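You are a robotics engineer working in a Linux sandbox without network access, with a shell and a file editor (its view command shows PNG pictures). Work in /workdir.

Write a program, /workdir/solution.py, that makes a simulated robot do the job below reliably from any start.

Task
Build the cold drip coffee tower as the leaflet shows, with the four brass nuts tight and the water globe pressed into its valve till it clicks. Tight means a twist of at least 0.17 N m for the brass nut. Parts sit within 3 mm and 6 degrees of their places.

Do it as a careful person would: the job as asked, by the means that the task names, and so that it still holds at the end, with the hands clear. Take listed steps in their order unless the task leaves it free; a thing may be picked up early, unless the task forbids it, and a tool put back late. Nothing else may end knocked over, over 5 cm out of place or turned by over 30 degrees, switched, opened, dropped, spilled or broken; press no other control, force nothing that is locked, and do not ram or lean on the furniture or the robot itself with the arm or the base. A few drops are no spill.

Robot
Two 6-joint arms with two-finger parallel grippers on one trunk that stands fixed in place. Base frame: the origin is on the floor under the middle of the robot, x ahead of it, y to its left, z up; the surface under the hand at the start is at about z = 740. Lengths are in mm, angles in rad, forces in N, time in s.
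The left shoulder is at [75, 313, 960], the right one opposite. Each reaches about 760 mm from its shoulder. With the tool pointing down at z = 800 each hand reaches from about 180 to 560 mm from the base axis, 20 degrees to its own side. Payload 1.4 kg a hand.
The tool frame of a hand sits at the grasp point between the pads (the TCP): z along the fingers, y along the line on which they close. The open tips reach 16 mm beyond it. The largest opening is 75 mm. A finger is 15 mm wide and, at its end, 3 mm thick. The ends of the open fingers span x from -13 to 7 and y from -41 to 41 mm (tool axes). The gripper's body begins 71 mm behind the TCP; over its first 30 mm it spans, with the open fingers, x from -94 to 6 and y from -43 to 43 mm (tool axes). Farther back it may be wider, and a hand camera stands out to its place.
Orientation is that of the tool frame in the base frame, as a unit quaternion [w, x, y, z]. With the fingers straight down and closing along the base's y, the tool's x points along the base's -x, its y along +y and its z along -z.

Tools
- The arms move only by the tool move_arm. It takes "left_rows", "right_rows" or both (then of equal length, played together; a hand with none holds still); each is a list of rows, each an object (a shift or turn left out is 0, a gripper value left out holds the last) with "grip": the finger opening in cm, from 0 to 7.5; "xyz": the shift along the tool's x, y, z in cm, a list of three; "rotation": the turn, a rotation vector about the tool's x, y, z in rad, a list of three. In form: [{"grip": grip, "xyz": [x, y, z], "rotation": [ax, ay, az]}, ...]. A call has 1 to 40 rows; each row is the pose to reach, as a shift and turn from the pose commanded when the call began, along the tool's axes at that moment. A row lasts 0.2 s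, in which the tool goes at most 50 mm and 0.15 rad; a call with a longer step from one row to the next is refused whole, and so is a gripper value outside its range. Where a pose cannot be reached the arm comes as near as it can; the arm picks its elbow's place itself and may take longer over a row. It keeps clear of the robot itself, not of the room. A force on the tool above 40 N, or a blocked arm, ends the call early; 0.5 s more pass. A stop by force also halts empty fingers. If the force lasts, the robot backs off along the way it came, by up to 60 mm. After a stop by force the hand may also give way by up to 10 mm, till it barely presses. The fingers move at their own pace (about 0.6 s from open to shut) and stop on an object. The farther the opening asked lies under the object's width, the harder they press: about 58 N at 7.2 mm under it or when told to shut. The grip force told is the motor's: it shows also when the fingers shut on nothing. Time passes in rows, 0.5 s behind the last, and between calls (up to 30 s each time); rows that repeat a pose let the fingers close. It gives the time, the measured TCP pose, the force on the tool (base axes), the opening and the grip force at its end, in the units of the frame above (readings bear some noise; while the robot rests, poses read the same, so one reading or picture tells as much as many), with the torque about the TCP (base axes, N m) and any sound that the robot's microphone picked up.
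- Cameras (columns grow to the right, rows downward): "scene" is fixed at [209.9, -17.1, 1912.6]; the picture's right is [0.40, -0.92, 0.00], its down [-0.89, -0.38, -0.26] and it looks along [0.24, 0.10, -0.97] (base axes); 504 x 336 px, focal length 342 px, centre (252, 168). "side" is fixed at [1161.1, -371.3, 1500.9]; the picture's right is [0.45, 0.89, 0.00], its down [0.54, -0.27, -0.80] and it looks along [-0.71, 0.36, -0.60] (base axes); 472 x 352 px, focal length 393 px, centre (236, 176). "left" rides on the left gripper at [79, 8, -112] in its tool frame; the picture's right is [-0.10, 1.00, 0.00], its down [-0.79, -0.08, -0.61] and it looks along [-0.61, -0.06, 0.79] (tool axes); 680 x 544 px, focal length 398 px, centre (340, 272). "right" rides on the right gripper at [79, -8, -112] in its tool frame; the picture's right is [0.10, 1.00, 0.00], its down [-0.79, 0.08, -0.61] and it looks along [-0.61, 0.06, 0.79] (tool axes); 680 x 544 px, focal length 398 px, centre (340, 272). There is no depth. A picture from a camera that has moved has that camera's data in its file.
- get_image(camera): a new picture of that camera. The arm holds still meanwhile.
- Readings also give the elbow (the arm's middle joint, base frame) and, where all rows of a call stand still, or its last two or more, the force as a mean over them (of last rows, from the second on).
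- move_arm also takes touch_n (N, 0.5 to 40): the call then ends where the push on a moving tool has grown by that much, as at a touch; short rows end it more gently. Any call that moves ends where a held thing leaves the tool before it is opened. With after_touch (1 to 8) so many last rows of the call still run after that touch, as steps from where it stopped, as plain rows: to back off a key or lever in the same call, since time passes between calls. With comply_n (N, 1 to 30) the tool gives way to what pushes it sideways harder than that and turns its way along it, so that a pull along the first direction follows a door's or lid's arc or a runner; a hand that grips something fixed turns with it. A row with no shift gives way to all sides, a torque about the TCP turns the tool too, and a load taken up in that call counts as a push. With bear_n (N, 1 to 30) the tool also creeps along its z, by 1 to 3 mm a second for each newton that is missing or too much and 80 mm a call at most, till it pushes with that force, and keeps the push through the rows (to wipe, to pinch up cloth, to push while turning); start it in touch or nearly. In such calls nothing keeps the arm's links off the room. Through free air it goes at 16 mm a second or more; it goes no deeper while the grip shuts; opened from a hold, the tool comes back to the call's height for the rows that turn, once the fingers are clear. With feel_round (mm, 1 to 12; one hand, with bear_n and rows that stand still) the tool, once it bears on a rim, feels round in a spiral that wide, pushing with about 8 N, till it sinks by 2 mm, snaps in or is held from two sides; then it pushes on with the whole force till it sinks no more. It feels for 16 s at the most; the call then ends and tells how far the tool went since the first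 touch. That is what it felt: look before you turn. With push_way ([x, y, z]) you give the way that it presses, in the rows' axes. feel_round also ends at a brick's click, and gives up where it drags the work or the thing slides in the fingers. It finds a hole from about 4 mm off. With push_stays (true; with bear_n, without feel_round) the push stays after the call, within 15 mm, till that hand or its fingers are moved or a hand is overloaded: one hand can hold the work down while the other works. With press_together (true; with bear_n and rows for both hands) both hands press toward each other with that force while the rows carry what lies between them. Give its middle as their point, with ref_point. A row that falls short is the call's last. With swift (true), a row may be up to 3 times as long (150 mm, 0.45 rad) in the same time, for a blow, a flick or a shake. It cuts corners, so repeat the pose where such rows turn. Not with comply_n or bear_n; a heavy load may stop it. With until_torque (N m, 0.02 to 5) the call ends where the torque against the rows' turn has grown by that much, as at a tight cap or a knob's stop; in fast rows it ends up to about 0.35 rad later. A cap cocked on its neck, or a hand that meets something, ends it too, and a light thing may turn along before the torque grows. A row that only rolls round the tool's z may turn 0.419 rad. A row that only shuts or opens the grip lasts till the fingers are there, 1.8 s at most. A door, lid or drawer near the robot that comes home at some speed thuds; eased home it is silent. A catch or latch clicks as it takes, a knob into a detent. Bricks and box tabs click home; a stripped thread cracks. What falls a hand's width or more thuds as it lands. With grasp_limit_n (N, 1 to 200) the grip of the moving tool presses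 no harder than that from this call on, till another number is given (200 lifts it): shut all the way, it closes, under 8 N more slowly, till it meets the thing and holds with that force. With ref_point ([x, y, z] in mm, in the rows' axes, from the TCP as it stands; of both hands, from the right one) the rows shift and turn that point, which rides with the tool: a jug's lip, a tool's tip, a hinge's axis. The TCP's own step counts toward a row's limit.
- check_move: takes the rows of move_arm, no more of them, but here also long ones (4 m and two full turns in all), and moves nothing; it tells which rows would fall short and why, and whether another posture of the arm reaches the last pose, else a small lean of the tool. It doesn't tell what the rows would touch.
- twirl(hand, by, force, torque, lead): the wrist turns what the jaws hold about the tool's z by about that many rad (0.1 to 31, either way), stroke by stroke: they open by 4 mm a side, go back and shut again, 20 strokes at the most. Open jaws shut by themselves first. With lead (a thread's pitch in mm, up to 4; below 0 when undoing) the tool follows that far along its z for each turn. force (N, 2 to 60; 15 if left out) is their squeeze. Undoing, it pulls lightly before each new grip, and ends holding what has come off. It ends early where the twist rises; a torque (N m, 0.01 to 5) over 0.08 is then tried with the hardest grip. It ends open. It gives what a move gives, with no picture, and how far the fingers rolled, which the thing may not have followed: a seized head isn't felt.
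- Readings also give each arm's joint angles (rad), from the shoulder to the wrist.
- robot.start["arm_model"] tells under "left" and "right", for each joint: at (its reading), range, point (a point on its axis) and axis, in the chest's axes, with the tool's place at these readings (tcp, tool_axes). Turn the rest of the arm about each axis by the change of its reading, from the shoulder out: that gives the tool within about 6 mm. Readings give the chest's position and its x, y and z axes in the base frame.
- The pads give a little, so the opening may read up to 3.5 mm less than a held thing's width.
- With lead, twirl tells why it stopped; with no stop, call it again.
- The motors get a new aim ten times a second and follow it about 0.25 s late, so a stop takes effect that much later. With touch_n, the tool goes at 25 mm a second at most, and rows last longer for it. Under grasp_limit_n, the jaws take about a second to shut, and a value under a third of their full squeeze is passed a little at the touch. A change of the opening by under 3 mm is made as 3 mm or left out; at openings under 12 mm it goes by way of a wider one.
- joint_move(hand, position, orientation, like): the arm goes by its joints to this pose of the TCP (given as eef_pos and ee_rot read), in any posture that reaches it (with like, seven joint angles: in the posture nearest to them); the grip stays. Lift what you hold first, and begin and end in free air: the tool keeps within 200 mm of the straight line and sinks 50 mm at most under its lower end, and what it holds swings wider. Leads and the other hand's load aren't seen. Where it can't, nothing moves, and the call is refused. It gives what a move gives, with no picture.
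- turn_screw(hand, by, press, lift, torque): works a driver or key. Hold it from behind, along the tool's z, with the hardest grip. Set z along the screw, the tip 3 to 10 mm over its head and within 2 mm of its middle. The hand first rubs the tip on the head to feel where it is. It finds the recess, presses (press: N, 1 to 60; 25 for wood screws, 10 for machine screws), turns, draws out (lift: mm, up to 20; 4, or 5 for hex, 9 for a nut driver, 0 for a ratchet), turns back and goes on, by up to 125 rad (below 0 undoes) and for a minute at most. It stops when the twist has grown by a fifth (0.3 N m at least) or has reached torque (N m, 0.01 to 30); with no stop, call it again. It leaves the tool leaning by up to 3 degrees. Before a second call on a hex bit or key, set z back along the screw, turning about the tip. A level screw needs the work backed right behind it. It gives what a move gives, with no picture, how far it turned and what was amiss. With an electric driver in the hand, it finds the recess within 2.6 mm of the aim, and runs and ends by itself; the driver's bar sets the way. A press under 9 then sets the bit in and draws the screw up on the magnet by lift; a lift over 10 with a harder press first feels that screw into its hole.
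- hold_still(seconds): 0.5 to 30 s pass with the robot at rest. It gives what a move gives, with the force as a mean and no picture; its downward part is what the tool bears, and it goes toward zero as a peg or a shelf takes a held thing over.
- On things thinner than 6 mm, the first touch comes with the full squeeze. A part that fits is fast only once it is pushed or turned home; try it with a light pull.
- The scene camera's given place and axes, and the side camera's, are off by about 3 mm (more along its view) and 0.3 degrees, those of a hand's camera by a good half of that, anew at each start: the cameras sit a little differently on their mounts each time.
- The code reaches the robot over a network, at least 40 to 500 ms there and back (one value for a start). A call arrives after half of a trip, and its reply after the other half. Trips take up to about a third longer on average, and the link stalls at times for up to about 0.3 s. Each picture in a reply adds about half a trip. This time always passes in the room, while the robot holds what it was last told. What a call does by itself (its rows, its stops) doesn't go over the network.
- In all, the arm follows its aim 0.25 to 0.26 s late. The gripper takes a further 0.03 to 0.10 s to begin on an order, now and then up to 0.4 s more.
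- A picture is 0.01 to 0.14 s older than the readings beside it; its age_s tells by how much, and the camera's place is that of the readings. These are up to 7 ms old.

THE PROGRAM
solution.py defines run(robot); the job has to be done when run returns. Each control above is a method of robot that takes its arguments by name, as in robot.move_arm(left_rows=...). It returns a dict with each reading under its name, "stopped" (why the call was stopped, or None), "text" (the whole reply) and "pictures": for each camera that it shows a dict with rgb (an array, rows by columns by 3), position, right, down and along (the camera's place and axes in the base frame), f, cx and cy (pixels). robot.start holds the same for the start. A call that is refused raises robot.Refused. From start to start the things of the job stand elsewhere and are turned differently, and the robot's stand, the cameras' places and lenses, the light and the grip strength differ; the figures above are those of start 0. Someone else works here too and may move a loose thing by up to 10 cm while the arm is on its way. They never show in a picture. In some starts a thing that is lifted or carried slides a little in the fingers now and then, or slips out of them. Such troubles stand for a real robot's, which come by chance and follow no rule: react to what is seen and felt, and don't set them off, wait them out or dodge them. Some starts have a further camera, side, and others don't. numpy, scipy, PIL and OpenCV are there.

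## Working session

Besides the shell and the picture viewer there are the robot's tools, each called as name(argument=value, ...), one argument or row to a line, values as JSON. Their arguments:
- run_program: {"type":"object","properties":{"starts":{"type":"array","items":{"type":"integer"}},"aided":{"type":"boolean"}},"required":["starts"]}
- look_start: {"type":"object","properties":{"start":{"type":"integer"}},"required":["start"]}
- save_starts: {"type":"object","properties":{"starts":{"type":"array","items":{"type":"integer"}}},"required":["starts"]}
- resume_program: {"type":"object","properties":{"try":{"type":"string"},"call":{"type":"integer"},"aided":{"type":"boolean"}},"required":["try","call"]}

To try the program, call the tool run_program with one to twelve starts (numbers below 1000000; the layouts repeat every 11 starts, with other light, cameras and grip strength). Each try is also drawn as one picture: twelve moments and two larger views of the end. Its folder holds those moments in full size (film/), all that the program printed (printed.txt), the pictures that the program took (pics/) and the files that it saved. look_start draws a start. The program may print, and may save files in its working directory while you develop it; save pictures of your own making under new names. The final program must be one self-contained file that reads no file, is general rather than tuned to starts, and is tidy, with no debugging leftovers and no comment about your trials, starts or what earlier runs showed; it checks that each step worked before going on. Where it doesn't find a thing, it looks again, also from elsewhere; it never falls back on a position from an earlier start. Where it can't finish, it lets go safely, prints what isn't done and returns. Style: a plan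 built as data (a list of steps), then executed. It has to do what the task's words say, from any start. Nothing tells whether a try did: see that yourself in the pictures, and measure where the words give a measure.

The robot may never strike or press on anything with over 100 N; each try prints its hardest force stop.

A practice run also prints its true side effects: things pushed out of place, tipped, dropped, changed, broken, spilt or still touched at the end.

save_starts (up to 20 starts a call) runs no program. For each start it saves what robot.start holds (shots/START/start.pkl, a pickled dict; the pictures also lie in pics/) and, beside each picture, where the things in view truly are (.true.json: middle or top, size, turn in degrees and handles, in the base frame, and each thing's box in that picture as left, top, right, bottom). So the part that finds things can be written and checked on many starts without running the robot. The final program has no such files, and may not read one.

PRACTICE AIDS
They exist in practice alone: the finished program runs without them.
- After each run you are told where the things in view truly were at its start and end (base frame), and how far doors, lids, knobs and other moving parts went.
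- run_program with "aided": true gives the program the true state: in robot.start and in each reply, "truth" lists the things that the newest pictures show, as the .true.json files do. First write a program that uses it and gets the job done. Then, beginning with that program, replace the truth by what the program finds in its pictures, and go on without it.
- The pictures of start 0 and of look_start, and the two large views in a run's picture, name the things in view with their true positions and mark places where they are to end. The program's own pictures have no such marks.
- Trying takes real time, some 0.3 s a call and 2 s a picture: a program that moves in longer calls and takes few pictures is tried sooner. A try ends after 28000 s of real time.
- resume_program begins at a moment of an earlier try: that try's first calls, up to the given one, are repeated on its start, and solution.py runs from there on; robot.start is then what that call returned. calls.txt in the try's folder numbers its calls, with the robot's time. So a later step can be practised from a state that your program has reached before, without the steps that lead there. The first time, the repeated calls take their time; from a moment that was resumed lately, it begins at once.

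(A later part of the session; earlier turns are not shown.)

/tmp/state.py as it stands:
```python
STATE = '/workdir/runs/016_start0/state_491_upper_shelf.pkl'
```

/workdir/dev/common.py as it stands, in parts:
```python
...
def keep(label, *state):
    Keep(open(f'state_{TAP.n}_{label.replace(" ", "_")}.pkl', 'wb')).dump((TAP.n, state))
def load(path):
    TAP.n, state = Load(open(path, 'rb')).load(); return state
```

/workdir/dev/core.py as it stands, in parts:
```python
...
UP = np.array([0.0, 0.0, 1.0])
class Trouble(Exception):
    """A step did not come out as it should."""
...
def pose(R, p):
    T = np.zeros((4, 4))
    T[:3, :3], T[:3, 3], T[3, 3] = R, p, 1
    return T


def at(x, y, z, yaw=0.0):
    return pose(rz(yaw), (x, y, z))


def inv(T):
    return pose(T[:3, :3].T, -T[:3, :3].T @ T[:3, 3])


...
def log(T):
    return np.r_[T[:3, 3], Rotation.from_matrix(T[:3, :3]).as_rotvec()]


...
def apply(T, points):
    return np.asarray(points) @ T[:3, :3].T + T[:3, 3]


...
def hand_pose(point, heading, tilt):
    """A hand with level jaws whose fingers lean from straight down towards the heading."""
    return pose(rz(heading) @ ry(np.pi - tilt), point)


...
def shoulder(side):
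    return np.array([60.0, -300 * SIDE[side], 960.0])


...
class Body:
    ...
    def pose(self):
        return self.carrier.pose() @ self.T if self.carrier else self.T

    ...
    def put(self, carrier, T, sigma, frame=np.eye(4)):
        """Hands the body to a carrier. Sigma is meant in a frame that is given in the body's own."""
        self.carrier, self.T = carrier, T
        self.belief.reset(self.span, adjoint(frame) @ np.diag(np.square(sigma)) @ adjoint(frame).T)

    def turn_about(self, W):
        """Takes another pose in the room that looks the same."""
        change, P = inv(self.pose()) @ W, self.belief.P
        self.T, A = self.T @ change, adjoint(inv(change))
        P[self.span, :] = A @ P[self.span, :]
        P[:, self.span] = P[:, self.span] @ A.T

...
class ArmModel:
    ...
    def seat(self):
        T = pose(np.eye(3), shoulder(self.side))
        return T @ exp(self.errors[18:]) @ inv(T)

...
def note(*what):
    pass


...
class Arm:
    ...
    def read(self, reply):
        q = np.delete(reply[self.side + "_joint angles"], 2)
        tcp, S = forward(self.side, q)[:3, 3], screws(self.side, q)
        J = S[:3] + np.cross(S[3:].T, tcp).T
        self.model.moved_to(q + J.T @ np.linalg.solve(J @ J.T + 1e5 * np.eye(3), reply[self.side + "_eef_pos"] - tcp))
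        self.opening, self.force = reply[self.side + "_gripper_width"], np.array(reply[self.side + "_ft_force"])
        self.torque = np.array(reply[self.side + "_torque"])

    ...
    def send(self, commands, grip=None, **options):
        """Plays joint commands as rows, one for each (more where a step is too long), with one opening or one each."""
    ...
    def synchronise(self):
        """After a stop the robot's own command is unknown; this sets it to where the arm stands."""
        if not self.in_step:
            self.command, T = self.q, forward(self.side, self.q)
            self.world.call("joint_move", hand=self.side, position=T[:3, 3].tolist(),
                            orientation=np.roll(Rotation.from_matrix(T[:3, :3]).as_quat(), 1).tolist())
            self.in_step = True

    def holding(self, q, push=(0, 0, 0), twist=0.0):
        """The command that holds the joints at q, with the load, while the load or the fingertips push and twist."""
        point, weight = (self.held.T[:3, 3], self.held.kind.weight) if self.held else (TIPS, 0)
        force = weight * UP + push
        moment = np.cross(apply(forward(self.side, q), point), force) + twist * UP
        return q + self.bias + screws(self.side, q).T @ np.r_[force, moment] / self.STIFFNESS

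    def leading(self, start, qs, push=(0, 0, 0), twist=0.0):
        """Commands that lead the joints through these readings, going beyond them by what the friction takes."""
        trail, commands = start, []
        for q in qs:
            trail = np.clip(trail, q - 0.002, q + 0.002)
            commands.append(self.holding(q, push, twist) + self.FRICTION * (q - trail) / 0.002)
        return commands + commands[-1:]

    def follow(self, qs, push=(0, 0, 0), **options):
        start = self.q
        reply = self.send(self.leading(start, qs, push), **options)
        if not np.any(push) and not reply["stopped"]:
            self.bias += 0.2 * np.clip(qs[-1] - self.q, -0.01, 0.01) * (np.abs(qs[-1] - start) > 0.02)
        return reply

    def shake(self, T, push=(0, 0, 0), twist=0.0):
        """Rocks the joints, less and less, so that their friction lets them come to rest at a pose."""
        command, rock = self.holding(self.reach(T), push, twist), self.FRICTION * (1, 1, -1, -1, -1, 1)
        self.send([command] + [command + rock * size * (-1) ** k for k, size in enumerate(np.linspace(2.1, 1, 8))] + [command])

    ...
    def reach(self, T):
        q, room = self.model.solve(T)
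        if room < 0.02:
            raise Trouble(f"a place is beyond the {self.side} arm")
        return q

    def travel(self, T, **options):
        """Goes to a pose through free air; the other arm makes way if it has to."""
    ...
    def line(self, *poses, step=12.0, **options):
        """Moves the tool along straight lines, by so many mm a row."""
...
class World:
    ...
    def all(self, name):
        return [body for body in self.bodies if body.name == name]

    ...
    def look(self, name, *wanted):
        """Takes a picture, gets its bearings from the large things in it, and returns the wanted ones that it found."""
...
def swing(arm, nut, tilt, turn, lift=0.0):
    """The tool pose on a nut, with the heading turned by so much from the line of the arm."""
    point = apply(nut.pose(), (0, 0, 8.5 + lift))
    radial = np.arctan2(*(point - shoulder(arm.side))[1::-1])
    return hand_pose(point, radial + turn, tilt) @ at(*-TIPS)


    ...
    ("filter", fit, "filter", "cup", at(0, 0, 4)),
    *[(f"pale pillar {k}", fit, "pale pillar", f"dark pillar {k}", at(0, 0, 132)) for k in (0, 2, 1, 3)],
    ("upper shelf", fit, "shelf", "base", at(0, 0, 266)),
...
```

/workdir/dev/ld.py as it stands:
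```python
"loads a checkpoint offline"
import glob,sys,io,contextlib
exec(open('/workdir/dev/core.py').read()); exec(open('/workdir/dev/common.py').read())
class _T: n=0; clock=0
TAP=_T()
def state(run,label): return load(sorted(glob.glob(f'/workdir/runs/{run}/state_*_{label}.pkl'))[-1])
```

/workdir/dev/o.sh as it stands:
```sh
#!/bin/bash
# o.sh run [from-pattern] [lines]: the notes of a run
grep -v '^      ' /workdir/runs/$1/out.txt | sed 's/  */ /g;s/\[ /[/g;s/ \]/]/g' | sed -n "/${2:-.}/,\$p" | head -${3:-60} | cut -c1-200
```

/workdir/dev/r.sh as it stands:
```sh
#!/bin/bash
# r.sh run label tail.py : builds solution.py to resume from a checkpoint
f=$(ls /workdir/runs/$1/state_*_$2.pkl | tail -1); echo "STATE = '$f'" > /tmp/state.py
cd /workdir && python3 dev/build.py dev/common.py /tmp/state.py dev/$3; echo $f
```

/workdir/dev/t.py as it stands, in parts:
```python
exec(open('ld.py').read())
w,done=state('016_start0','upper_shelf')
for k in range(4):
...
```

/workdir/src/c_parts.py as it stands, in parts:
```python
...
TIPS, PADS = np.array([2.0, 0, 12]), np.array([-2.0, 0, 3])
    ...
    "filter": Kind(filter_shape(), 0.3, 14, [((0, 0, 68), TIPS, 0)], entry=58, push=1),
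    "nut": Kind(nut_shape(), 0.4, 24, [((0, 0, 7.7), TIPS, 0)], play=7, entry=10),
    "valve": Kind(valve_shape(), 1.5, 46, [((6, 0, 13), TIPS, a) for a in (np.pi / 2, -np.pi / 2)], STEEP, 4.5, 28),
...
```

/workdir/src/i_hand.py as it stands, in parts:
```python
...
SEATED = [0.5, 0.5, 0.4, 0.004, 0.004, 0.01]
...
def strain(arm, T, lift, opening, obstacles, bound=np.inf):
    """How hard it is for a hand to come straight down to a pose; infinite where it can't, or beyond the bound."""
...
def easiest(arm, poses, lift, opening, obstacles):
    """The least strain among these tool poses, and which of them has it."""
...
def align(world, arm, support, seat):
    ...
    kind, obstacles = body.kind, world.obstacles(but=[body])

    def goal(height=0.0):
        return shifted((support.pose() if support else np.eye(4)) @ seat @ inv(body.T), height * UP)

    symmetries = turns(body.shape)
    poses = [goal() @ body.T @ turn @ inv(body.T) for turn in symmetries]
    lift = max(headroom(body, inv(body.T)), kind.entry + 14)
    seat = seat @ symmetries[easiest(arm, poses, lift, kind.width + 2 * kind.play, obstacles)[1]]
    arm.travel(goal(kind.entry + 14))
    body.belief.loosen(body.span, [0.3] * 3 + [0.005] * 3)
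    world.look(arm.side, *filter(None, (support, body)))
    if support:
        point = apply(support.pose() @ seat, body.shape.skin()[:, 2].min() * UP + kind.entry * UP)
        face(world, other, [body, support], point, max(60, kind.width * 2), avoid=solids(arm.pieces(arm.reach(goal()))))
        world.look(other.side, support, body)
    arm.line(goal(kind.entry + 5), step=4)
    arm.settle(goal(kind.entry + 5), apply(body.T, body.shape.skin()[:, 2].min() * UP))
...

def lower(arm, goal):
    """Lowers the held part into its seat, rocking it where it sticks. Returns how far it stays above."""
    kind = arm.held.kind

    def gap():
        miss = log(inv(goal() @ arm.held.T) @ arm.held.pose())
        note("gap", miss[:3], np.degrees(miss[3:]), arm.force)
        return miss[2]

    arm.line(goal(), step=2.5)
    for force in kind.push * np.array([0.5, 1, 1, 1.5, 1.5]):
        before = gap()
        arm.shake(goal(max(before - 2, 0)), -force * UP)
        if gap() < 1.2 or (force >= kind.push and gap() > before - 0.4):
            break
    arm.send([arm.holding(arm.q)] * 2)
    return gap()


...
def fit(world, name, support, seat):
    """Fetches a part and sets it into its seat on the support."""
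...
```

resume_program(
  try="016_start0",
  call=491,
  aided=true,
)

```text
start 0: the program ran to its end; ended at 1322 s after 130 calls; force stops 0; side effects: tower lower0 on the floor; picture: runs/018_start0/film.png
truly, at the start (base frame, mm): stone tower base middle [507.0, 21.0, 754.0], turned -82.0 degrees; amber carafe middle [440.0, -147.0, 785.0], turned -102.0 degrees; dark pillar middle [390.0, 399.0, 825.0], turned -94.0 degrees; pale pillar middle [440.0, 396.0, 825.0], turned -94.0 degrees; dark pillar middle [386.0, 349.0, 825.0], turned -94.0 degrees; pale pillar middle [436.0, 346.0, 825.0], turned -94.0 degrees; dark pillar middle [383.0, 300.0, 825.0], turned -94.0 degrees; pale pillar middle [433.0, 296.0, 825.0], turned -94.0 degrees; dark pillar middle [379.0, 250.0, 825.0], turned -94.0 degrees; pale pillar middle [429.0, 246.0, 825.0], turned -94.0 degrees; tower shelf middle [635.0, 226.0, 746.0], turned -2.0 degrees; tower shelf middle [584.0, 385.0, 746.0], turned -7.0 degrees; glass grounds cup middle [659.0, -15.0, 796.0], turned -68.0 degrees; white filter disc middle [544.0, -144.0, 778.0], turned -71.0 degrees; brass drip valve middle [691.0, -90.0, 777.0], turned -68.0 degrees; globe lid middle [520.0, -346.0, 756.0], turned -79.0 degrees
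truly, at the end (base frame, mm): stone tower base middle [416.0, 11.0, 754.0], turned -57.0 degrees; amber carafe middle [416.0, 10.0, 808.0], turned -70.0 degrees; pale pillar middle [340.0, 46.0, 961.0], turned -149.0 degrees; dark pillar middle [416.0, -72.0, 829.0], turned -147.0 degrees; pale pillar middle [417.0, -72.0, 961.0], turned -147.0 degrees; dark pillar middle [416.0, 94.0, 829.0], turned -149.0 degrees; pale pillar middle [492.0, -24.0, 961.0], turned -148.0 degrees; dark pillar middle [492.0, -24.0, 829.0], turned -148.0 degrees; pale pillar middle [416.0, 94.0, 961.0], turned -151.0 degrees; tower shelf middle [416.0, 11.0, 889.0], turned -57.0 degrees; tower shelf middle [416.0, 11.0, 1011.0], turned -57.0 degrees; glass grounds cup middle [416.0, 11.0, 911.0], turned -40.0 degrees; white filter disc middle [415.0, 11.0, 936.0], turned -39.0 degrees; brass drip valve middle [690.0, -90.0, 777.0], turned -67.0 degrees; globe lid middle [520.0, -346.0, 756.0], turned -79.0 degrees; brass nut middle [417.0, 94.0, 1025.0], turned -89.0 degrees
calls 621 clock 1322.1 real 1758
```

```bash
cd /workdir; dev/o.sh 018_start0 . 200 | sed 's/ None \[\]//'
```

```text
[491 t0] fit nut left 0.59 44.0
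[496 t993] pick miss [1.59 -0.46 -0.99] [0.07 0.3 -0.22]
[499 t999] closed 22.3 [-0.55 -0.8 0.12] [0.3 0.03 0.08]
[500 t1001] lifted 22.3 [-0.7 -0.7 -3.3]
[509 t1022] aligned [-0.38 -0.22 0.44] [-0.13 -0.08 -0.13]
[510 t1024] gap [0.47 0.03 0.34] [-0.09 -0.09 0.02] [2.6 -2.3 1.9]
[511 t1027] gap [0.25 0.16 -0.17] [-0. 0.08 0.15] [0. -1. 0.4]
[512 t1028] gap [-0.01 0.12 0.27] [-0.03 -0.03 0.14] [2.1 -0.4 1.3]
[516 t1030] placed nut [0.2 -0.14 -0.21] [0.14 0.04 0.02]
[516 t1030] left 30.0 [0.8 0.7 0.6 0.5 0.4 0.3 0.2 0.1 0. -0.1 -0.2 -0.3 -0.4 -0.5 -0.6 -0.7 -0.8]
[519 t1041] z [-0.13 0.18 128.28] 0.31
[522 t1049] Mz 0.1 F [-5.5 1. 0.3] M [0.01 -0.06 0.08] at [0.54 1.05 7.92] h -1.35 23.2 16.5 [([416.0, 11.0, 754.0], -57.0)]
[523 t1058] Mz 0.11 F [-2.5 -1.5 0.] M [0. -0.06 0.1] at [0.24 -0.91 8.53] h -1.33 23.2 16.9 [([416.0, 11.0, 754.0], -57.0)]
[524 t1066] Mz 0.15 F [-8.7 2.4 -0.2] M [0.07 -0.1 0.12] at [0.8 -1.28 7.42] h -1.35 23.2 16.4 [([416.0, 11.0, 754.0], -57.0)]
[525 t1074] Mz 0.11 F [-8.4 2. -0.2] M [0.03 -0.1 0.08] at [0.07 -1.03 8.32] h -1.34 23.0 15.7 [([416.0, 11.0, 754.0], -57.0)]
[526 t1082] Mz 0.2 F [-8.3 3.3 0.9] M [0.07 -0.07 0.17] at [0.2 -0.52 8.37] h -1.34 23.0 15.8 [([416.0, 11.0, 754.0], -57.0)]
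[527 t1082] z [-0.01 0.19 127.1] 0.29
[528 t1090] Mz 0.15 F [-8.5 2.4 -0.9] M [0.04 -0.09 0.12] at [-0.48 -2.29 8.52] h -1.35 22.9 17.2 [([416.0, 11.0, 754.0], -57.0)]
[529 t1098] Mz 0.1 F [-4.7 -0.6 0.] M [0.03 -0.11 0.08] at [0.6 -1.96 8.89] h -1.35 22.9 16.4 [([416.0, 11.0, 754.0], -57.0)]
[530 t1106] Mz 0.15 F [-5.2 0.6 0.2] M [0. -0.09 0.13] at [-0.38 -1.68 8.86] h -1.33 22.7 16.4 [([416.0, 11.0, 754.0], -57.0)]
[531 t1114] Mz 0.11 F [-8.4 1.8 0.7] M [0.02 -0.11 0.08] at [0.11 -2.78 8.33] h -1.34 22.7 16.3 [([416.0, 11.0, 754.0], -57.0)]
[532 t1114] z [-0.29 0.3 126.07] 0.18
[533 t1122] Mz 0.16 F [-8.6 2. 0.3] M [0.04 -0.13 0.13] at [0.5 -1.3 9.18] h -1.34 22.7 17.6 [([416.0, 11.0, 754.0], -57.0)]
[534 t1131] Mz 0.12 F [-0.7 -0.8 0.4] M [0. -0.09 0.12] at [0.09 -1.57 8.51] h -1.34 22.7 16.9 [([416.0, 11.0, 754.0], -57.0)]
[535 t1139] Mz 0.13 F [-7.1 1. -0.2] M [0.01 -0.08 0.1] at [-0.03 -1.96 8.48] h -1.34 22.7 16.8 [([416.0, 11.0, 754.0], -57.0)]
[536 t1147] Mz 0.11 F [-3.6 -1.3 0.3] M [0.03 -0.13 0.09] at [0.05 -2.9 9.45] h -1.35 22.7 16.4 [([416.0, 11.0, 754.0], -57.0)]
[537 t1147] z [-0.53 0.36 124.89] 0.73
[538 t1156] Mz 0.07 F [0.3 -1.4 0.3] M [-0.06 0.02 0.07] at [-0.23 -2.55 9.24] h -1.35 22.7 15.9 [([416.0, 11.0, 754.0], -57.0)]
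[539 t1164] Mz 0.14 F [-7.6 2.6 1.2] M [-0.06 -0.06 0.11] at [-0.55 -2.69 8.94] h -1.35 22.7 16.4 [([416.0, 11.0, 754.0], -57.0)]
[540 t1171] Mz 0.12 F [-6.8 1.1 -0.1] M [-0.02 -0.1 0.09] at [-0.36 -2.41 9.13] h -1.35 22.7 17.3 [([416.0, 11.0, 754.0], -57.0)]
[541 t1180] Mz 0.15 F [-9. 1.9 -0.6] M [-0.01 -0.07 0.12] at [-0.07 -2.42 8.39] h -1.34 22.7 16.4 [([416.0, 11.0, 754.0], -57.0)]
[542 t1180] z [-0.76 0.41 123.66] 1.09
[543 t1188] Mz 0.09 F [-4.7 1.7 0.4] M [-0.03 -0.07 0.07] at [-0.19 -2.97 8.9] h -1.35 22.7 16.0 [([416.0, 11.0, 754.0], -57.0)]
[544 t1195] Mz 0.19 F [-8.2 0.9 0.5] M [0. -0.08 0.16] at [-0.9 -2.46 9.58] h -1.35 22.7 16.3 [([416.0, 11.0, 754.0], -57.0)]
[545 t1203] Mz 0.05 F [1. -0.1 -0.4] M [-0.04 0.01 0.05] at [-0.46 -2.72 9.15] h -1.35 22.7 16.3 [([416.0, 11.0, 754.0], -57.0)]
[546 t1206] back Mz -0.07 F [-3.3 4.7 -3.5] M [-0.05 -0.02 -0.04] at [2.54 0.95 9.65] h 0.25 37.6 0.1 [([416.0, 11.0, 754.0], -57.0)]
[547 t1206] z [-0.69 0.46 122.43] 1.12
[549 t1209] Mz 0.11 F [3.7 -3.8 3.4] M [0.11 0.06 0.09] at [3.46 1.23 10.49] h 0.07 22.7 16.1 [([416.0, 11.0, 754.0], -57.0)]
[550 t1210] Mz 0.1 F [2.9 -4.5 3.8] M [0.1 0.09 0.08] at [3.06 0.59 10.16] h -0.14 22.7 16.2 [([416.0, 11.0, 754.0], -57.0)]
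[551 t1212] Mz 0.16 F [5.5 -6. 5.9] M [0.09 0.07 0.14] at [3.08 -0.25 10.55] h -0.34 22.7 16.1 [([416.0, 11.0, 754.0], -57.0)]
[552 t1213] Mz 0.13 F [4.4 -3.8 4.] M [0.11 0.02 0.12] at [2.66 -0.8 10.29] h -0.55 22.7 15.2 [([416.0, 11.0, 754.0], -57.0)]
[553 t1214] Mz 0.12 F [-4.3 1.1 1.] M [-0.01 -0.11 0.11] at [1.92 -0.73 9.75] h -0.74 22.7 16.2 [([416.0, 11.0, 754.0], -57.0)]
[554 t1215] Mz 0.09 F [-5. 0.2 0.] M [-0.01 -0.09 0.07] at [1.87 -1.58 9.89] h -0.95 22.7 16.2 [([416.0, 11.0, 754.0], -57.0)]
[555 t1216] Mz 0.13 F [-5. -0.1 -0.2] M [-0.01 -0.1 0.11] at [1.42 -1.19 9.73] h -1.15 22.7 16.7 [([416.0, 11.0, 754.0], -57.0)]
[556 t1218] Mz 0.1 F [-5.6 -0.1 0.1] M [0.01 -0.09 0.08] at [0.9 -1.31 9.72] h -1.34 22.7 15.7 [([416.0, 11.0, 754.0], -57.0)]
[557 t1221] back Mz -0.09 F [-3.5 4.7 -3.4] M [-0.01 -0.03 -0.06] at [0.59 -0.88 8.65] h 0.26 37.6 0.1 [([416.0, 11.0, 754.0], -57.0)]
[558 t1221] z [-0.65 0.45 122.23] 1.27
[560 t1224] Mz 0.09 F [3.6 -3.4 2.8] M [0.11 0.03 0.07] at [1.7 0.28 9.03] h 0.07 22.7 17.3 [([416.0, 11.0, 754.0], -57.0)]
[561 t1225] Mz 0.11 F [3.9 -4.6 2.8] M [0.08 0.07 0.09] at [1.71 0.07 8.84] h -0.14 22.7 17.3 [([416.0, 11.0, 754.0], -57.0)]
[562 t1226] Mz 0.08 F [2.5 -2.3 2.] M [0.07 0.05 0.07] at [1.13 -0.08 8.86] h -0.34 22.7 17.4 [([416.0, 11.0, 754.0], -57.0)]
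[563 t1227] Mz 0.12 F [2.3 -3. 1.8] M [0.12 0.07 0.11] at [0.53 0.03 8.68] h -0.54 22.7 17.3 [([416.0, 11.0, 754.0], -57.0)]
[564 t1229] Mz 0.07 F [-3.9 1.5 0.5] M [-0.02 -0.05 0.07] at [0.82 -0.66 8.5] h -0.75 22.7 17.2 [([416.0, 11.0, 754.0], -57.0)]
[565 t1230] Mz 0.07 F [-5.4 2.4 -0.3] M [0. -0.08 0.06] at [0.64 -0.63 8.36] h -0.94 22.7 17.3 [([416.0, 11.0, 754.0], -57.0)]
[566 t1231] Mz 0.17 F [-3.2 -1. -0.1] M [0.02 -0.08 0.16] at [0.05 -0.65 8.31] h -1.14 22.7 16.7 [([416.0, 11.0, 754.0], -57.0)]
[567 t1232] Mz 0.08 F [-4.6 0.6 0.] M [0.04 -0.08 0.06] at [0.14 -0.72 8.3] h -1.34 22.7 17.0 [([416.0, 11.0, 754.0], -57.0)]
[568 t1236] back Mz -0.06 F [-3.5 4.4 -3.1] M [-0.06 -0.05 -0.04] at [0.64 -0.55 8.9] h 0.26 37.6 0.1 [([416.0, 11.0, 754.0], -57.0)]
[569 t1236] z [-0.62 0.41 122.13] 1.13
[571 t1239] Mz 0.05 F [1.6 -1.7 1.3] M [0.02 0.01 0.04] at [2.15 -0.22 9.05] h 0.07 22.7 16.0 [([416.0, 11.0, 754.0], -57.0)]
[572 t1240] Mz 0.11 F [3.8 -3.9 2.8] M [0.09 0.13 0.09] at [1.76 -0.51 9.13] h -0.13 22.7 15.3 [([416.0, 11.0, 754.0], -57.0)]
[573 t1242] Mz 0.11 F [3.6 -3.7 2.6] M [0.01 -0.01 0.1] at [1.56 -0.73 9.18] h -0.34 22.7 16.1 [([416.0, 11.0, 754.0], -57.0)]
[574 t1243] Mz 0.07 F [3.9 -1.8 2.4] M [0.06 0.1 0.07] at [0.8 -1. 9.18] h -0.54 22.7 16.2 [([416.0, 11.0, 754.0], -57.0)]
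[575 t1244] Mz 0.09 F [-3.9 0.8 -0.1] M [0.01 -0.04 0.08] at [0.76 -1.08 8.58] h -0.74 22.7 15.8 [([416.0, 11.0, 754.0], -57.0)]
[576 t1245] Mz 0.11 F [-8.3 1.6 -0.6] M [-0.03 -0.15 0.09] at [0.41 -1.37 8.64] h -0.94 22.7 16.2 [([416.0, 11.0, 754.0], -57.0)]
[577 t1246] Mz 0.08 F [-5.1 0.4 0.1] M [-0.03 -0.09 0.06] at [0.11 -1.51 8.34] h -1.15 22.7 15.9 [([416.0, 11.0, 754.0], -57.0)]
[578 t1248] Mz 0.1 F [-4.2 0.5 0.3] M [-0.02 -0.08 0.08] at [-0.16 -1.54 8.58] h -1.35 22.7 15.5 [([416.0, 11.0, 754.0], -57.0)]
[579 t1252] back Mz -0.07 F [-3.6 3.8 -2.9] M [-0.03 0. -0.05] at [1.54 -0.01 8.27] h 0.26 37.6 0.0 [([416.0, 11.0, 754.0], -57.0)]
[580 t1252] z [-0.62 0.28 121.98] 1.18
[582 t1255] Mz 0.11 F [3.9 -3.2 2.3] M [0.12 0.03 0.09] at [2.08 0.76 8.07] h 0.07 22.7 16.7 [([416.0, 11.0, 754.0], -57.0)]
[583 t1256] Mz 0.11 F [5.9 -4.2 3.9] M [0.16 0.12 0.09] at [1.43 0.26 8.05] h -0.14 22.7 16.9 [([416.0, 11.0, 754.0], -57.0)]
[584 t1257] Mz 0.1 F [3.5 -4.6 2.9] M [0.05 0.06 0.08] at [2.09 -0.89 7.71] h -0.33 22.7 17.0 [([416.0, 11.0, 754.0], -57.0)]
[585 t1258] Mz 0.07 F [3.6 -3.4 2.4] M [0.13 0.05 0.06] at [1.73 -1.04 7.8] h -0.54 22.7 16.5 [([416.0, 11.0, 754.0], -57.0)]
[586 t1259] Mz 0.15 F [0.3 -3.3 0.2] M [0.1 -0.02 0.14] at [0.72 -1.29 7.55] h -0.73 22.7 17.4 [([416.0, 11.0, 754.0], -57.0)]
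[587 t1260] Mz 0.12 F [-4.5 1.4 -0.6] M [0.04 -0.1 0.11] at [0.78 -2.26 7.16] h -0.94 22.7 17.3 [([416.0, 11.0, 754.0], -57.0)]
[588 t1262] Mz 0.18 F [-5.3 0.4 -0.1] M [0.06 -0.06 0.16] at [0.86 -1.23 7.37] h -1.14 22.7 17.1 [([416.0, 11.0, 754.0], -57.0)]
[589 t1263] Mz 0.26 F [2.7 -1.6 1.4] M [0.07 0.02 0.27] at [1.16 -0.18 7.82] h -1.34 22.9 17.0 [([416.0, 11.0, 754.0], -57.0)]
[590 t1266] back Mz -0.1 F [-1.8 4.4 -1.7] M [-0.05 0.03 -0.08] at [0.35 -0.59 9.01] h 0.26 37.8 0.0 [([416.0, 11.0, 754.0], -57.0)]
[591 t1266] z [-0.61 0.14 122.08] 0.86
[593 t1269] Mz 0.19 F [3.8 -4.3 3.2] M [0.03 0.01 0.17] at [2.9 0.29 9.42] h 0.07 23.2 17.6 [([416.0, 11.0, 754.0], -57.0)]
[594 t1271] Mz 0.14 F [2.7 -1.9 2.2] M [0.07 -0.05 0.13] at [2.14 0.35 9.18] h -0.13 22.7 16.5 [([416.0, 11.0, 754.0], -57.0)]
[595 t1272] Mz 0.24 F [5. -4.5 2.8] M [0.06 0.06 0.23] at [2.78 -0.51 9.49] h -0.33 22.9 17.8 [([416.0, 11.0, 754.0], -57.0)]
[596 t1273] Mz 0.17 F [4.2 -3.7 2.2] M [0.05 0.03 0.16] at [1.8 -0.94 9.41] h -0.54 23.0 18.3 [([416.0, 11.0, 754.0], -57.0)]
[597 t1274] Mz 0.24 F [-4.9 1.4 -0.1] M [-0.04 -0.02 0.23] at [2.06 -1.85 8.71] h -0.73 22.7 16.4 [([416.0, 11.0, 754.0], -57.0)]
[598 t1276] Mz 0.23 F [-4.8 1.5 -0.3] M [0. -0.1 0.22] at [1.72 -2.68 8.88] h -0.93 23.0 18.8 [([416.0, 11.0, 754.0], -57.0)]
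[599 t1277] Mz 0.15 F [-4.6 -0.3 0.7] M [0. -0.03 0.13] at [-0.34 -2.68 8.62] h -1.15 22.7 16.8 [([416.0, 11.0, 754.0], -57.0)]
[600 t1278] Mz 0.3 F [-4.6 0.9 0.2] M [0.05 -0.01 0.28] at [1.3 -1.25 8.58] h -1.32 22.9 16.8 [([416.0, 11.0, 754.0], -57.0)]
[604 t1285] z [-0.53 0.13 122.22] 0.55
[605 t1286] hard Mz -0.04 F [-0.1 0.7 -0.4] M [-0.03 -0.06 -0.04] at [0.74 -0.2 8.19] h -0.14 22.1 58.1 [([416.0, 11.0, 754.0], -57.0)]
[606 t1289] tw0 Mz -0.02 F [-1.8 2.4 -0.2] M [0.03 -0.06 -0.01] at [0.39 -0.05 8.4] h -0.14 22.1 57.6 [([416.0, 11.0, 754.0], -57.0)]
[607 t1291] tw150 Mz 0.07 F [0.6 -1.7 0.2] M [-0.03 -0.04 0.06] at [0.59 -0.11 8.49] h -0.15 22.1 58.3 [([416.0, 11.0, 754.0], -57.0)]
[608 t1294] tw150 Mz 0.08 F [-1.1 1.7 0.2] M [-0.01 -0.04 0.09] at [-0.92 -0.64 8.06] h -0.15 22.1 58.2 [([416.0, 11.0, 754.0], -57.0)]
[609 t1296] tw250 Mz 0.13 F [-1.5 0.2 -0.1] M [-0.09 -0.09 0.13] at [-0.43 -1.04 8.18] h -0.16 22.1 57.7 [([416.0, 11.0, 754.0], -57.0)]
[610 t1299] tw250 Mz 0.13 F [0.6 -0.4 -0.7] M [-0.1 -0.05 0.13] at [-0.46 -1.37 8.28] h -0.16 22.1 57.6 [([416.0, 11.0, 754.0], -57.0)]
[611 t1302] tw350 Mz 0.15 F [1.9 -0.3 0.5] M [-0.14 -0.04 0.15] at [-1.3 -1.17 8.54] h -0.18 22.1 57.8 [([416.0, 11.0, 754.0], -57.0)]
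[612 t1304] tw350 Mz 0.14 F [2.3 -1.4 1.3] M [-0.05 0.07 0.14] at [-1.71 -0.53 8.47] h -0.19 22.1 57.8 [([416.0, 11.0, 754.0], -57.0)]
[613 t1307] tw450 Mz 0.26 F [-2.6 2.8 0.3] M [-0.08 -0.06 0.27] at [-1.31 -1.25 8.47] h -0.21 22.1 58.8 [([416.0, 11.0, 754.0], -57.0)]
[614 t1309] tw450 Mz 0.24 F [3.4 -2.7 2.9] M [-0.08 0.04 0.23] at [-1.35 -1.05 8.71] h -0.23 22.1 57.9 [([416.0, 11.0, 754.0], -57.0)]
[615 t1312] tw600 Mz 0.29 F [3.9 -1.7 3.6] M [-0.09 0.09 0.29] at [-1.87 -1.38 8.63] h -0.26 22.1 58.3 [([416.0, 11.0, 754.0], -57.0)]
[616 t1314] tw600 Mz 0.29 F [-1.4 1.7 0.] M [-0.09 0. 0.3] at [-2.1 -1.28 8.95] h -0.28 22.1 57.8 [([416.0, 11.0, 754.0], -57.0)]
[617 t1317] tw800 Mz 0.4 F [3.7 -1.9 2.7] M [-0.08 0.1 0.39] at [-2.31 -1.67 9.15] h -0.32 22.1 57.7 [([416.0, 11.0, 754.0], -57.0)]
[618 t1320] tw800 Mz 0.4 F [1.7 -0.4 0.7] M [-0.13 -0.03 0.4] at [-2.23 -1.32 8.89] h -0.35 22.1 58.0 [([416.0, 11.0, 754.0], -57.0)]
[621 t1322] z [-0.4 0.08 122.05] 0.56
```

```bash
cd /workdir/dev; python3 - <<'EOF'
import pickle
L=pickle.load(open('/workdir/runs/018_start0/log.pkl','rb'))
seen=False
for n,name,k,r in L:
    d=[t for t in r.get('truth',[]) if 'nut' in t['name'] and t['centre'][2]>1000]
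    p=[t['yaw'] for t in r.get('truth',[]) if t['name']=='pale pillar' and t['centre'][1]>80]
    if d and not seen: print(d); seen=True
    if n>512 and (n<548 or n>566): print(n,name[:4],[(t['centre'][2],t['yaw']) for t in d],p,end=' | ')
EOF
cat ../runs/018_start0/printed.txt | tail
```

```text
[{'name': 'brass nut', 'centre': [415.0, 96.0, 1048.0], 'size': [24.0, 24.0, 17.0], 'yaw': -75.0, 'tilt': 0, 'foot_top_z': [1039.0, 1056.0]}]
513 move [(1031.0, -75.0)] [-146.0] | 514 move [(1031.0, -75.0)] [-146.0] | 515 get_ [(1031.0, -75.0)] [-146.0] | 516 get_ [(1031.0, -75.0)] [-146.0] | 517 move [(1031.0, -75.0)] [-146.0] | 518 move [(1031.0, -75.0)] [-146.0] | 519 get_ [(1031.0, -75.0)] [-146.0] | 520 move [(1031.0, -75.0)] [-146.0] | 521 move [(1031.0, -75.0)] [-146.0] | 522 move [(1031.0, -166.0)] [-150.0] | 523 move [(1031.0, 102.0)] [-150.0] | 524 move [(1031.0, 11.0)] [-151.0] | 525 move [(1030.0, -81.0)] [-151.0] | 526 move [(1030.0, -172.0)] [-151.0] | 527 get_ [(1030.0, -172.0)] [-151.0] | 528 move [(1030.0, 96.0)] [-151.0] | 529 move [(1030.0, 4.0)] [-151.0] | 530 move [(1029.0, -88.0)] [-151.0] | 531 move [(1029.0, -179.0)] [-151.0] | 532 get_ [(1029.0, -179.0)] [-151.0] | 533 move [(1029.0, 90.0)] [-151.0] | 534 move [(1029.0, -2.0)] [-151.0] | 535 move [(1029.0, -93.0)] [-151.0] | 536 move [(1028.0, 177.0)] [-151.0] | 537 get_ [(1028.0, 177.0)] [-151.0] | 538 move [(1028.0, 87.0)] [-152.0] | 539 move [(1028.0, -3.0)] [-152.0] | 540 move [(1028.0, -93.0)] [-151.0] | 541 move [(1027.0, 176.0)] [-151.0] | 542 get_ [(1027.0, 176.0)] [-151.0] | 543 move [(1027.0, 87.0)] [-151.0] | 544 move [(1027.0, -3.0)] [-151.0] | 545 move [(1027.0, -93.0)] [-151.0] | 546 move [(1026.0, -92.0)] [-150.0] | 547 get_ [(1026.0, -92.0)] [-150.0] | 567 move [(1026.0, 87.0)] [-151.0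] | 568 move [(1026.0, 88.0)] [-151.0] | 569 get_ [(1026.0, 88.0)] [-151.0] | 570 move [(1026.0, 90.0)] [-149.0] | 571 move [(1026.0, 78.0)] [-151.0] | 572 move [(1026.0, 67.0)] [-151.0] | 573 move [(1026.0, 55.0)] [-151.0] | 574 move [(1026.0, 43.0)] [-151.0] | 575 move [(1026.0, 32.0)] [-151.0] | 576 move [(1026.0, 21.0)] [-151.0] | 577 move [(1026.0, 9.0)] [-151.0] | 578 move [(1026.0, -2.0)] [-152.0] | 579 move [(1026.0, -1.0)] [-151.0] | 580 get_ [(1026.0, -1.0)] [-151.0] | 581 move [(1026.0, -1.0)] [-151.0] | 582 move [(1026.0, -13.0)] [-151.0] | 583 move [(1026.0, -25.0)] [-151.0] | 584 move [(1026.0, -36.0)] [-151.0] | 585 move [(1026.0, -48.0)] [-152.0] | 586 move [(1026.0, -59.0)] [-152.0] | 587 move [(1025.0, -70.0)] [-152.0] | 588 move [(1026.0, -80.0)] [-154.0] | 589 move [(1026.0, -86.0)] [-155.0] | 590 move [(1025.0, -83.0)] [-151.0] | 591 get_ [(1025.0, -83.0)] [-151.0] | 592 move [(1025.0, -83.0)] [-151.0] | 593 move [(1026.0, -84.0)] [-153.0] | 594 move [(1025.0, -84.0)] [-152.0] | 595 move [(1026.0, -85.0)] [-154.0] | 596 move [(1026.0, -84.0)] [-153.0] | 597 move [(1026.0, -85.0)] [-154.0] | 598 move [(1026.0, -86.0)] [-154.0] | 599 move [(1025.0, -83.0)] [-152.0] | 600 move [(1026.0, -86.0)] [-154.0] | 601 move [(1025.0, -83.0)] [-151.0] | 602 move [(1025.0, -83.0)] [-151.0] | 603 move [(1025.0, -83.0)] [-151.0] | 604 get_ [(1025.0, -83.0)] [-151.0] | 605 move [(1025.0, -83.0)] [-151.0] | 606 move [(1025.0, -83.0)] [-151.0] | 607 move [(1025.0, -83.0)] [-152.0] | 608 move [(1026.0, -83.0)] [-152.0] | 609 move [(1026.0, -84.0)] [-152.0] | 610 move [(1026.0, -84.0)] [-152.0] | 611 move [(1026.0, -85.0)] [-153.0] | 612 move [(1026.0, -85.0)] [-153.0] | 613 move [(1026.0, -86.0)] [-154.0] | 614 move [(1026.0, -87.0)] [-155.0] | 615 move [(1026.0, -89.0)]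 [-155.0] | 616 move [(1026.0, -90.0)] [-156.0] | 617 move [(1026.0, -92.0)] [-156.0] | 618 move [(1026.0, -94.0)] [-156.0] | 619 move [(1025.0, -89.0)] [-151.0] | 620 move [(1025.0, -89.0)] [-151.0] | 621 get_ [(1025.0, -89.0)] [-151.0] | calls 621 clock 1322.1 real 1758
```

```bash
cd /workdir
cat > src/k_nuts.py <<'EOF'


# ------------------------------------------------------------------------- screwing and pressing
# The hands can't point straight down on top of the tower, so a leaning hand swings about the nut.

PITCH, CLEAR, LIGHT = 1.0, 38.0, 20.5
TIGHT, AIMED = 0.35, 0.45       # N m as read, which includes about 0.1 of the joints' friction


def swing(arm, nut, tilt, turn, lift=0.0):
    """The tool pose on a nut, with the heading turned by so much from the line of the arm."""
    point = apply(nut.pose(), (0, 0, 8.3 + lift))
    radial = np.arctan2(*(point - shoulder(arm.side))[1::-1])
    return hand_pose(point, radial + turn, tilt) @ at(*-TIPS)


def choose_swing(world, nut):
    """The arm and tilt that give a wide stroke about a nut, and half of that stroke's angle."""
    obstacles, choices = world.obstacles(but=[nut]), []
    for arm, tilt in itertools.product(world.arms.values(), np.radians((30, 37, 44, 51, 58))):
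        for half in np.arange(1.15, 0.3, -0.05):
            if all(strain(arm, swing(arm, nut, tilt, s * (half + 0.03)), 5, CLEAR, obstacles) < np.inf for s in (1, -1)):
                choices.append((half - 0.6 * tilt, arm.side, tilt, half))
                break
    if not choices:
        raise Trouble("no hand can turn the nut")
    _, side, tilt, half = max(choices)
    return world.arms[side], tilt, half


def strokes(arm, nut, tilt, half, count, down):
    """Runs a nut down with a light grip, which slips once the nut is home."""
    commands, grips = [arm.command], [CLEAR]
    for _ in range(count):
        nut.T[2, 3] = max(nut.T[2, 3] - PITCH * half / np.pi, down)
        ahead, back = ([arm.reach(swing(arm, nut, tilt, way * half * np.cos(a))) for a in np.linspace(0, np.pi, n)]
                       for way, n in ((1, 13), (-1, 10)))
        for qs, push, grip in ((ahead, -UP, LIGHT), (back, 0 * UP, CLEAR)):
            commands += commands[-1:] + arm.leading(qs[0], qs[1:], push)[:-1]
            grips += [grip] * len(qs)
    if arm.send(commands[1:] + commands[-1:], grip=grips[1:] + [CLEAR], swift=True)["stopped"]:
        raise Trouble("the hand was stopped at a nut")


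def wrench(arm, nut, tilt, half):
    """Turns a nut with the full grip, a little at a time, till it resists. Returns the most that it took."""
    turns, twist, most = np.arange(0.6 * half, -0.6 * half, -0.05), 0.0, 0.0
    arm.follow([arm.reach(swing(arm, nut, tilt, turn)) for turn in np.linspace(half, turns[0], 5)])
    arm.shake(swing(arm, nut, tilt, turns[0]))
    arm.grip(0)
    for turn in turns[1:]:
        arm.send(arm.leading(arm.q, [arm.reach(swing(arm, nut, tilt, turn))], twist=-1000 * max(twist - 0.1, 0)))
        twist = (arm.torque - np.cross(arm.pose()[:3, :3] @ TIPS, arm.force) / 1000)[2]
        most = max(most, twist)
        note("twist", turn, twist, arm.force, arm.opening)
        if twist > AIMED:
            break
    # The pillar has turned along in its holes; going back a little centres it again.
    arm.follow([arm.reach(swing(arm, nut, tilt, turn + back)) for back in (0.05, 0.1, 0.15)])
    arm.grip(CLEAR)
    arm.follow([arm.reach(swing(arm, nut, tilt, turn)) for turn in np.linspace(turn + 0.15, half, 10)])
    return most


def tighten(world, name, pillar, seat):
    nut, down = next(nut for nut in world.all(name) if nut.carrier is pillar), seat[2, 3]
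    arm, tilt, half = choose_swing(world, nut)
    note("swing", arm.side, np.degrees(tilt), half)

    def thread_left():
        nut.put(pillar, at(0, 0, nut.T[2, 3]), [0.25, 0.25, 1.2, 0.004, 0.004, 0.01])
        if not world.look(arm.side, nut):
            raise Trouble("a nut is not on its stud")
        note("thread", nut.T[:3, 3], (arm.pose() - swing(arm, nut, tilt, half))[:3, 3])
        return nut.T[2, 3] - down

    arm.travel(swing(arm, nut, tilt, 0.7 * half, 25), grip=CLEAR)
    left = thread_left()
    arm.line(swing(arm, nut, tilt, 0.7 * half), step=5)
    arm.follow([arm.reach(swing(arm, nut, tilt, turn)) for turn in np.linspace(0.7 * half, half, 4)])
    for _ in range(8):
        count = int(max(left, 0) / PITCH * np.pi / half) + 2
        strokes(arm, nut, tilt, half, min(count, 7), down)
        left = thread_left()
        if count <= 7 and left < 0.9 and wrench(arm, nut, tilt, half) > TIGHT:
            break
    else:
        raise Trouble("a nut does not get tight")
    arm.line(swing(arm, nut, tilt, 0.8 * half, 28), step=8)
    return nut


def press(arm):
    """Pushes the held part straight down, harder and harder, till it clicks."""
    q, start, clicked = arm.q, arm.pose(), False
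    for force in range(3, 40, 3):
        reply = arm.send(np.linspace(arm.command, arm.holding(q, -force * UP), 5)[1:])
        note("press", force, arm.force, arm.torque, (arm.pose() - start)[:3, 3], np.degrees(log(inv(start) @ arm.pose())[3:]), arm.opening, reply["stopped"],
             [l for l in reply["text"].split("\n") if not l.startswith(("clock", "left", "right", "chest"))])
        clicked = "click" in reply["text"]
        if clicked or reply["stopped"] or np.linalg.norm((arm.pose() - start)[:3, 3]) > 14:
            break
    arm.synchronise()
    arm.send(np.linspace(arm.command, arm.holding(arm.q), 9)[1:])
    return clicked
EOF
python3 - <<'EOF'
p='/workdir/src/i_hand.py'; s=open(p).read()
s=s.replace('''    seat = seat @ symmetries[easiest(arm, poses, lift, kind.width + 2 * kind.play, obstacles)[1]]
''','''    body.turn_about(body.pose() @ inv(symmetries[easiest(arm, poses, lift, kind.width + 2 * kind.play, obstacles)[1]]))
''')
s=s.replace('''    lower(arm, goal)
    release''','''    lower(arm, goal)
    if body.name == "globe":
        press(arm)
    release''')
open(p,'w').write(s)
p='/workdir/src/c_parts.py'; s=open(p).read()
s=s.replace('play=7, entry=10)','play=7, entry=3.4)')
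open(p,'w').write(s)
EOF
cat > dev/x7.py <<'EOF'
@guarded
def run(robot):
    global AIMED
    w, done = load(STATE)
    fit(w, 'nut', done['pale pillar 0'], at(0, 0, 128.4))
    nut = tighten(w, 'nut', done['pale pillar 0'], at(0, 0, 122)); keep('nut', w, done)
    try:
        arm, tilt, half = choose_swing(w, nut); AIMED = 1.1
        arm.line(swing(arm, nut, tilt, .8 * half), step=5); wrench(arm, nut, tilt, half); arm.line(swing(arm, nut, tilt, 0.8 * half, 28), step=8)
    except Trouble as e: note(e)
    shelf = done['upper shelf']; shelf.turn_about(shelf.pose() @ at(0, 0, 0, np.pi * (shelf.T[0, 0] < 0)))
    done['valve'] = fit(w, 'valve', shelf, at(0, 0, 12)); keep('valve', w, done)
    done['globe'] = fit(w, 'globe', done['valve'], at(0, 0, 21)); keep('globe', w, done)
    done['lid'] = fit(w, 'lid', done['globe'], at(0, 0, 76.5)); keep('lid', w, done)
EOF
dev/r.sh 016_start0 upper_shelf x7.py; cd dev; export OMP_NUM_THREADS=1; cat fake.py | head -60; python3 - <<'EOF'
exec(open('ld.py').read())
w,done=state('016_start0','upper_shelf')
for k in range(4):
    nut=w.all('nut')[0]; nut.put(done[f'pale pillar {k}'],at(0,0,128),SEATED); t=time.time()
    a,tilt,h=choose_swing(w,nut); print(k,a.side,np.degrees(tilt),h,time.time()-t)
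EOF
```

```text
/workdir/runs/016_start0/state_491_upper_shelf.pkl
"kinematic stand-in for the robot: no pictures but those of a recorded run; for testing planners"
from an import *
class Fake:
    class Refused(Exception): pass
    def __init__(s,start):
        s.start=pickle.load(open(f'/workdir/shots/{start}/start.pkl','rb'));s.st=start
        s.q={h:np.delete(s.start[h+'_joint angles'],2) for h in SIDE};s.w={h:75 for h in SIDE};s.t=0
    def reply(s):
        r=dict(stopped=None,text='',clock=s.t)
        for h in SIDE: r.update({h+'_joint angles':np.insert(s.q[h],2,0),h+'_eef_pos':forward(h,s.q[h])[:3,3],h+'_gripper_width':s.w[h],h+'_ft_force':np.zeros(3),h+'_torque':np.zeros(3),h+'_grip_force':0})
        return r
    def joint_move(s,hand,position,orientation):
        s.q[hand]=inverse(hand,pose(Rotation.from_quat(np.roll(orientation,-1)).as_matrix(),position))[0];return s.reply()
    def move_arm(s,**k):
        for h in SIDE:
            if h+'_rows' in k:
                r=k[h+'_rows'][-1];s.q[h]=inverse(h,forward(h,s.q[h])@exp(np.r_[np.array(r['xyz'])*10,r['rotation']]))[0];s.w[h]=r.get('grip',s.w[h]/10)*10;s.t+=.2*len(k[h+'_rows'])+.7
        return s.reply()
    def get_image(s,camera):
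        if camera=='scene': return dict(pictures={camera:pic(sorted(glob.glob(f'/workdir/runs/008_start{s.st}/pics/*_scene.png'))[1])})
        p=dict(s.start['pictures'][camera]);p['rgb']=p['rgb']*0;return dict(pictures={camera:p})
0 right 51.0 0.9499999999999997 0.1998767852783203
1 right 37.0 1.0499999999999998 0.23705220222473145
2 left 37.0 1.0999999999999999 0.16089534759521484
3 left 37.0 1.15 0.09972763061523438
```

resume_program(
  try="016_start0",
  call=491,
  aided=true,
)

```text
start 0: the program ran to its end; ended at 1386 s after 184 calls; force stops 0; side effects: tower lower0 on the floor; picture: runs/019_start0/film.png
truly, at the start (base frame, mm): stone tower base middle [507.0, 21.0, 754.0], turned -82.0 degrees; amber carafe middle [440.0, -147.0, 785.0], turned -102.0 degrees; dark pillar middle [390.0, 399.0, 825.0], turned -94.0 degrees; pale pillar middle [440.0, 396.0, 825.0], turned -94.0 degrees; dark pillar middle [386.0, 349.0, 825.0], turned -94.0 degrees; pale pillar middle [436.0, 346.0, 825.0], turned -94.0 degrees; dark pillar middle [383.0, 300.0, 825.0], turned -94.0 degrees; pale pillar middle [433.0, 296.0, 825.0], turned -94.0 degrees; dark pillar middle [379.0, 250.0, 825.0], turned -94.0 degrees; pale pillar middle [429.0, 246.0, 825.0], turned -94.0 degrees; tower shelf middle [635.0, 226.0, 746.0], turned -2.0 degrees; tower shelf middle [584.0, 385.0, 746.0], turned -7.0 degrees; glass grounds cup middle [659.0, -15.0, 796.0], turned -68.0 degrees; white filter disc middle [544.0, -144.0, 778.0], turned -71.0 degrees; brass drip valve middle [691.0, -90.0, 777.0], turned -68.0 degrees; globe lid middle [520.0, -346.0, 756.0], turned -79.0 degrees
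truly, at the end (base frame, mm): stone tower base middle [416.0, 11.0, 754.0], turned -57.0 degrees; amber carafe middle [416.0, 10.0, 808.0], turned -70.0 degrees; pale pillar middle [339.0, 44.0, 961.0], turned -147.0 degrees; dark pillar middle [416.0, -73.0, 829.0], turned -148.0 degrees; pale pillar middle [416.0, -73.0, 961.0], turned -147.0 degrees; dark pillar middle [416.0, 94.0, 829.0], turned -149.0 degrees; pale pillar middle [492.0, -24.0, 961.0], turned -150.0 degrees; dark pillar middle [492.0, -24.0, 829.0], turned -149.0 degrees; pale pillar middle [416.0, 93.0, 961.0], turned -148.0 degrees; tower shelf middle [416.0, 11.0, 889.0], turned -57.0 degrees; tower shelf middle [416.0, 10.0, 1011.0], turned -57.0 degrees; glass grounds cup middle [416.0, 11.0, 911.0], turned -40.0 degrees; brass drip valve middle [417.0, 8.0, 1014.0], turned -58.0 degrees; globe lid middle [415.0, 10.0, 1136.0], turned -31.0 degrees; brass nut middle [337.0, 129.0, 748.0], turned -95.0 degrees; brass nut middle [417.0, 156.0, 748.0], turned -74.0 degrees
calls 675 clock 1386.0 real 1521
```

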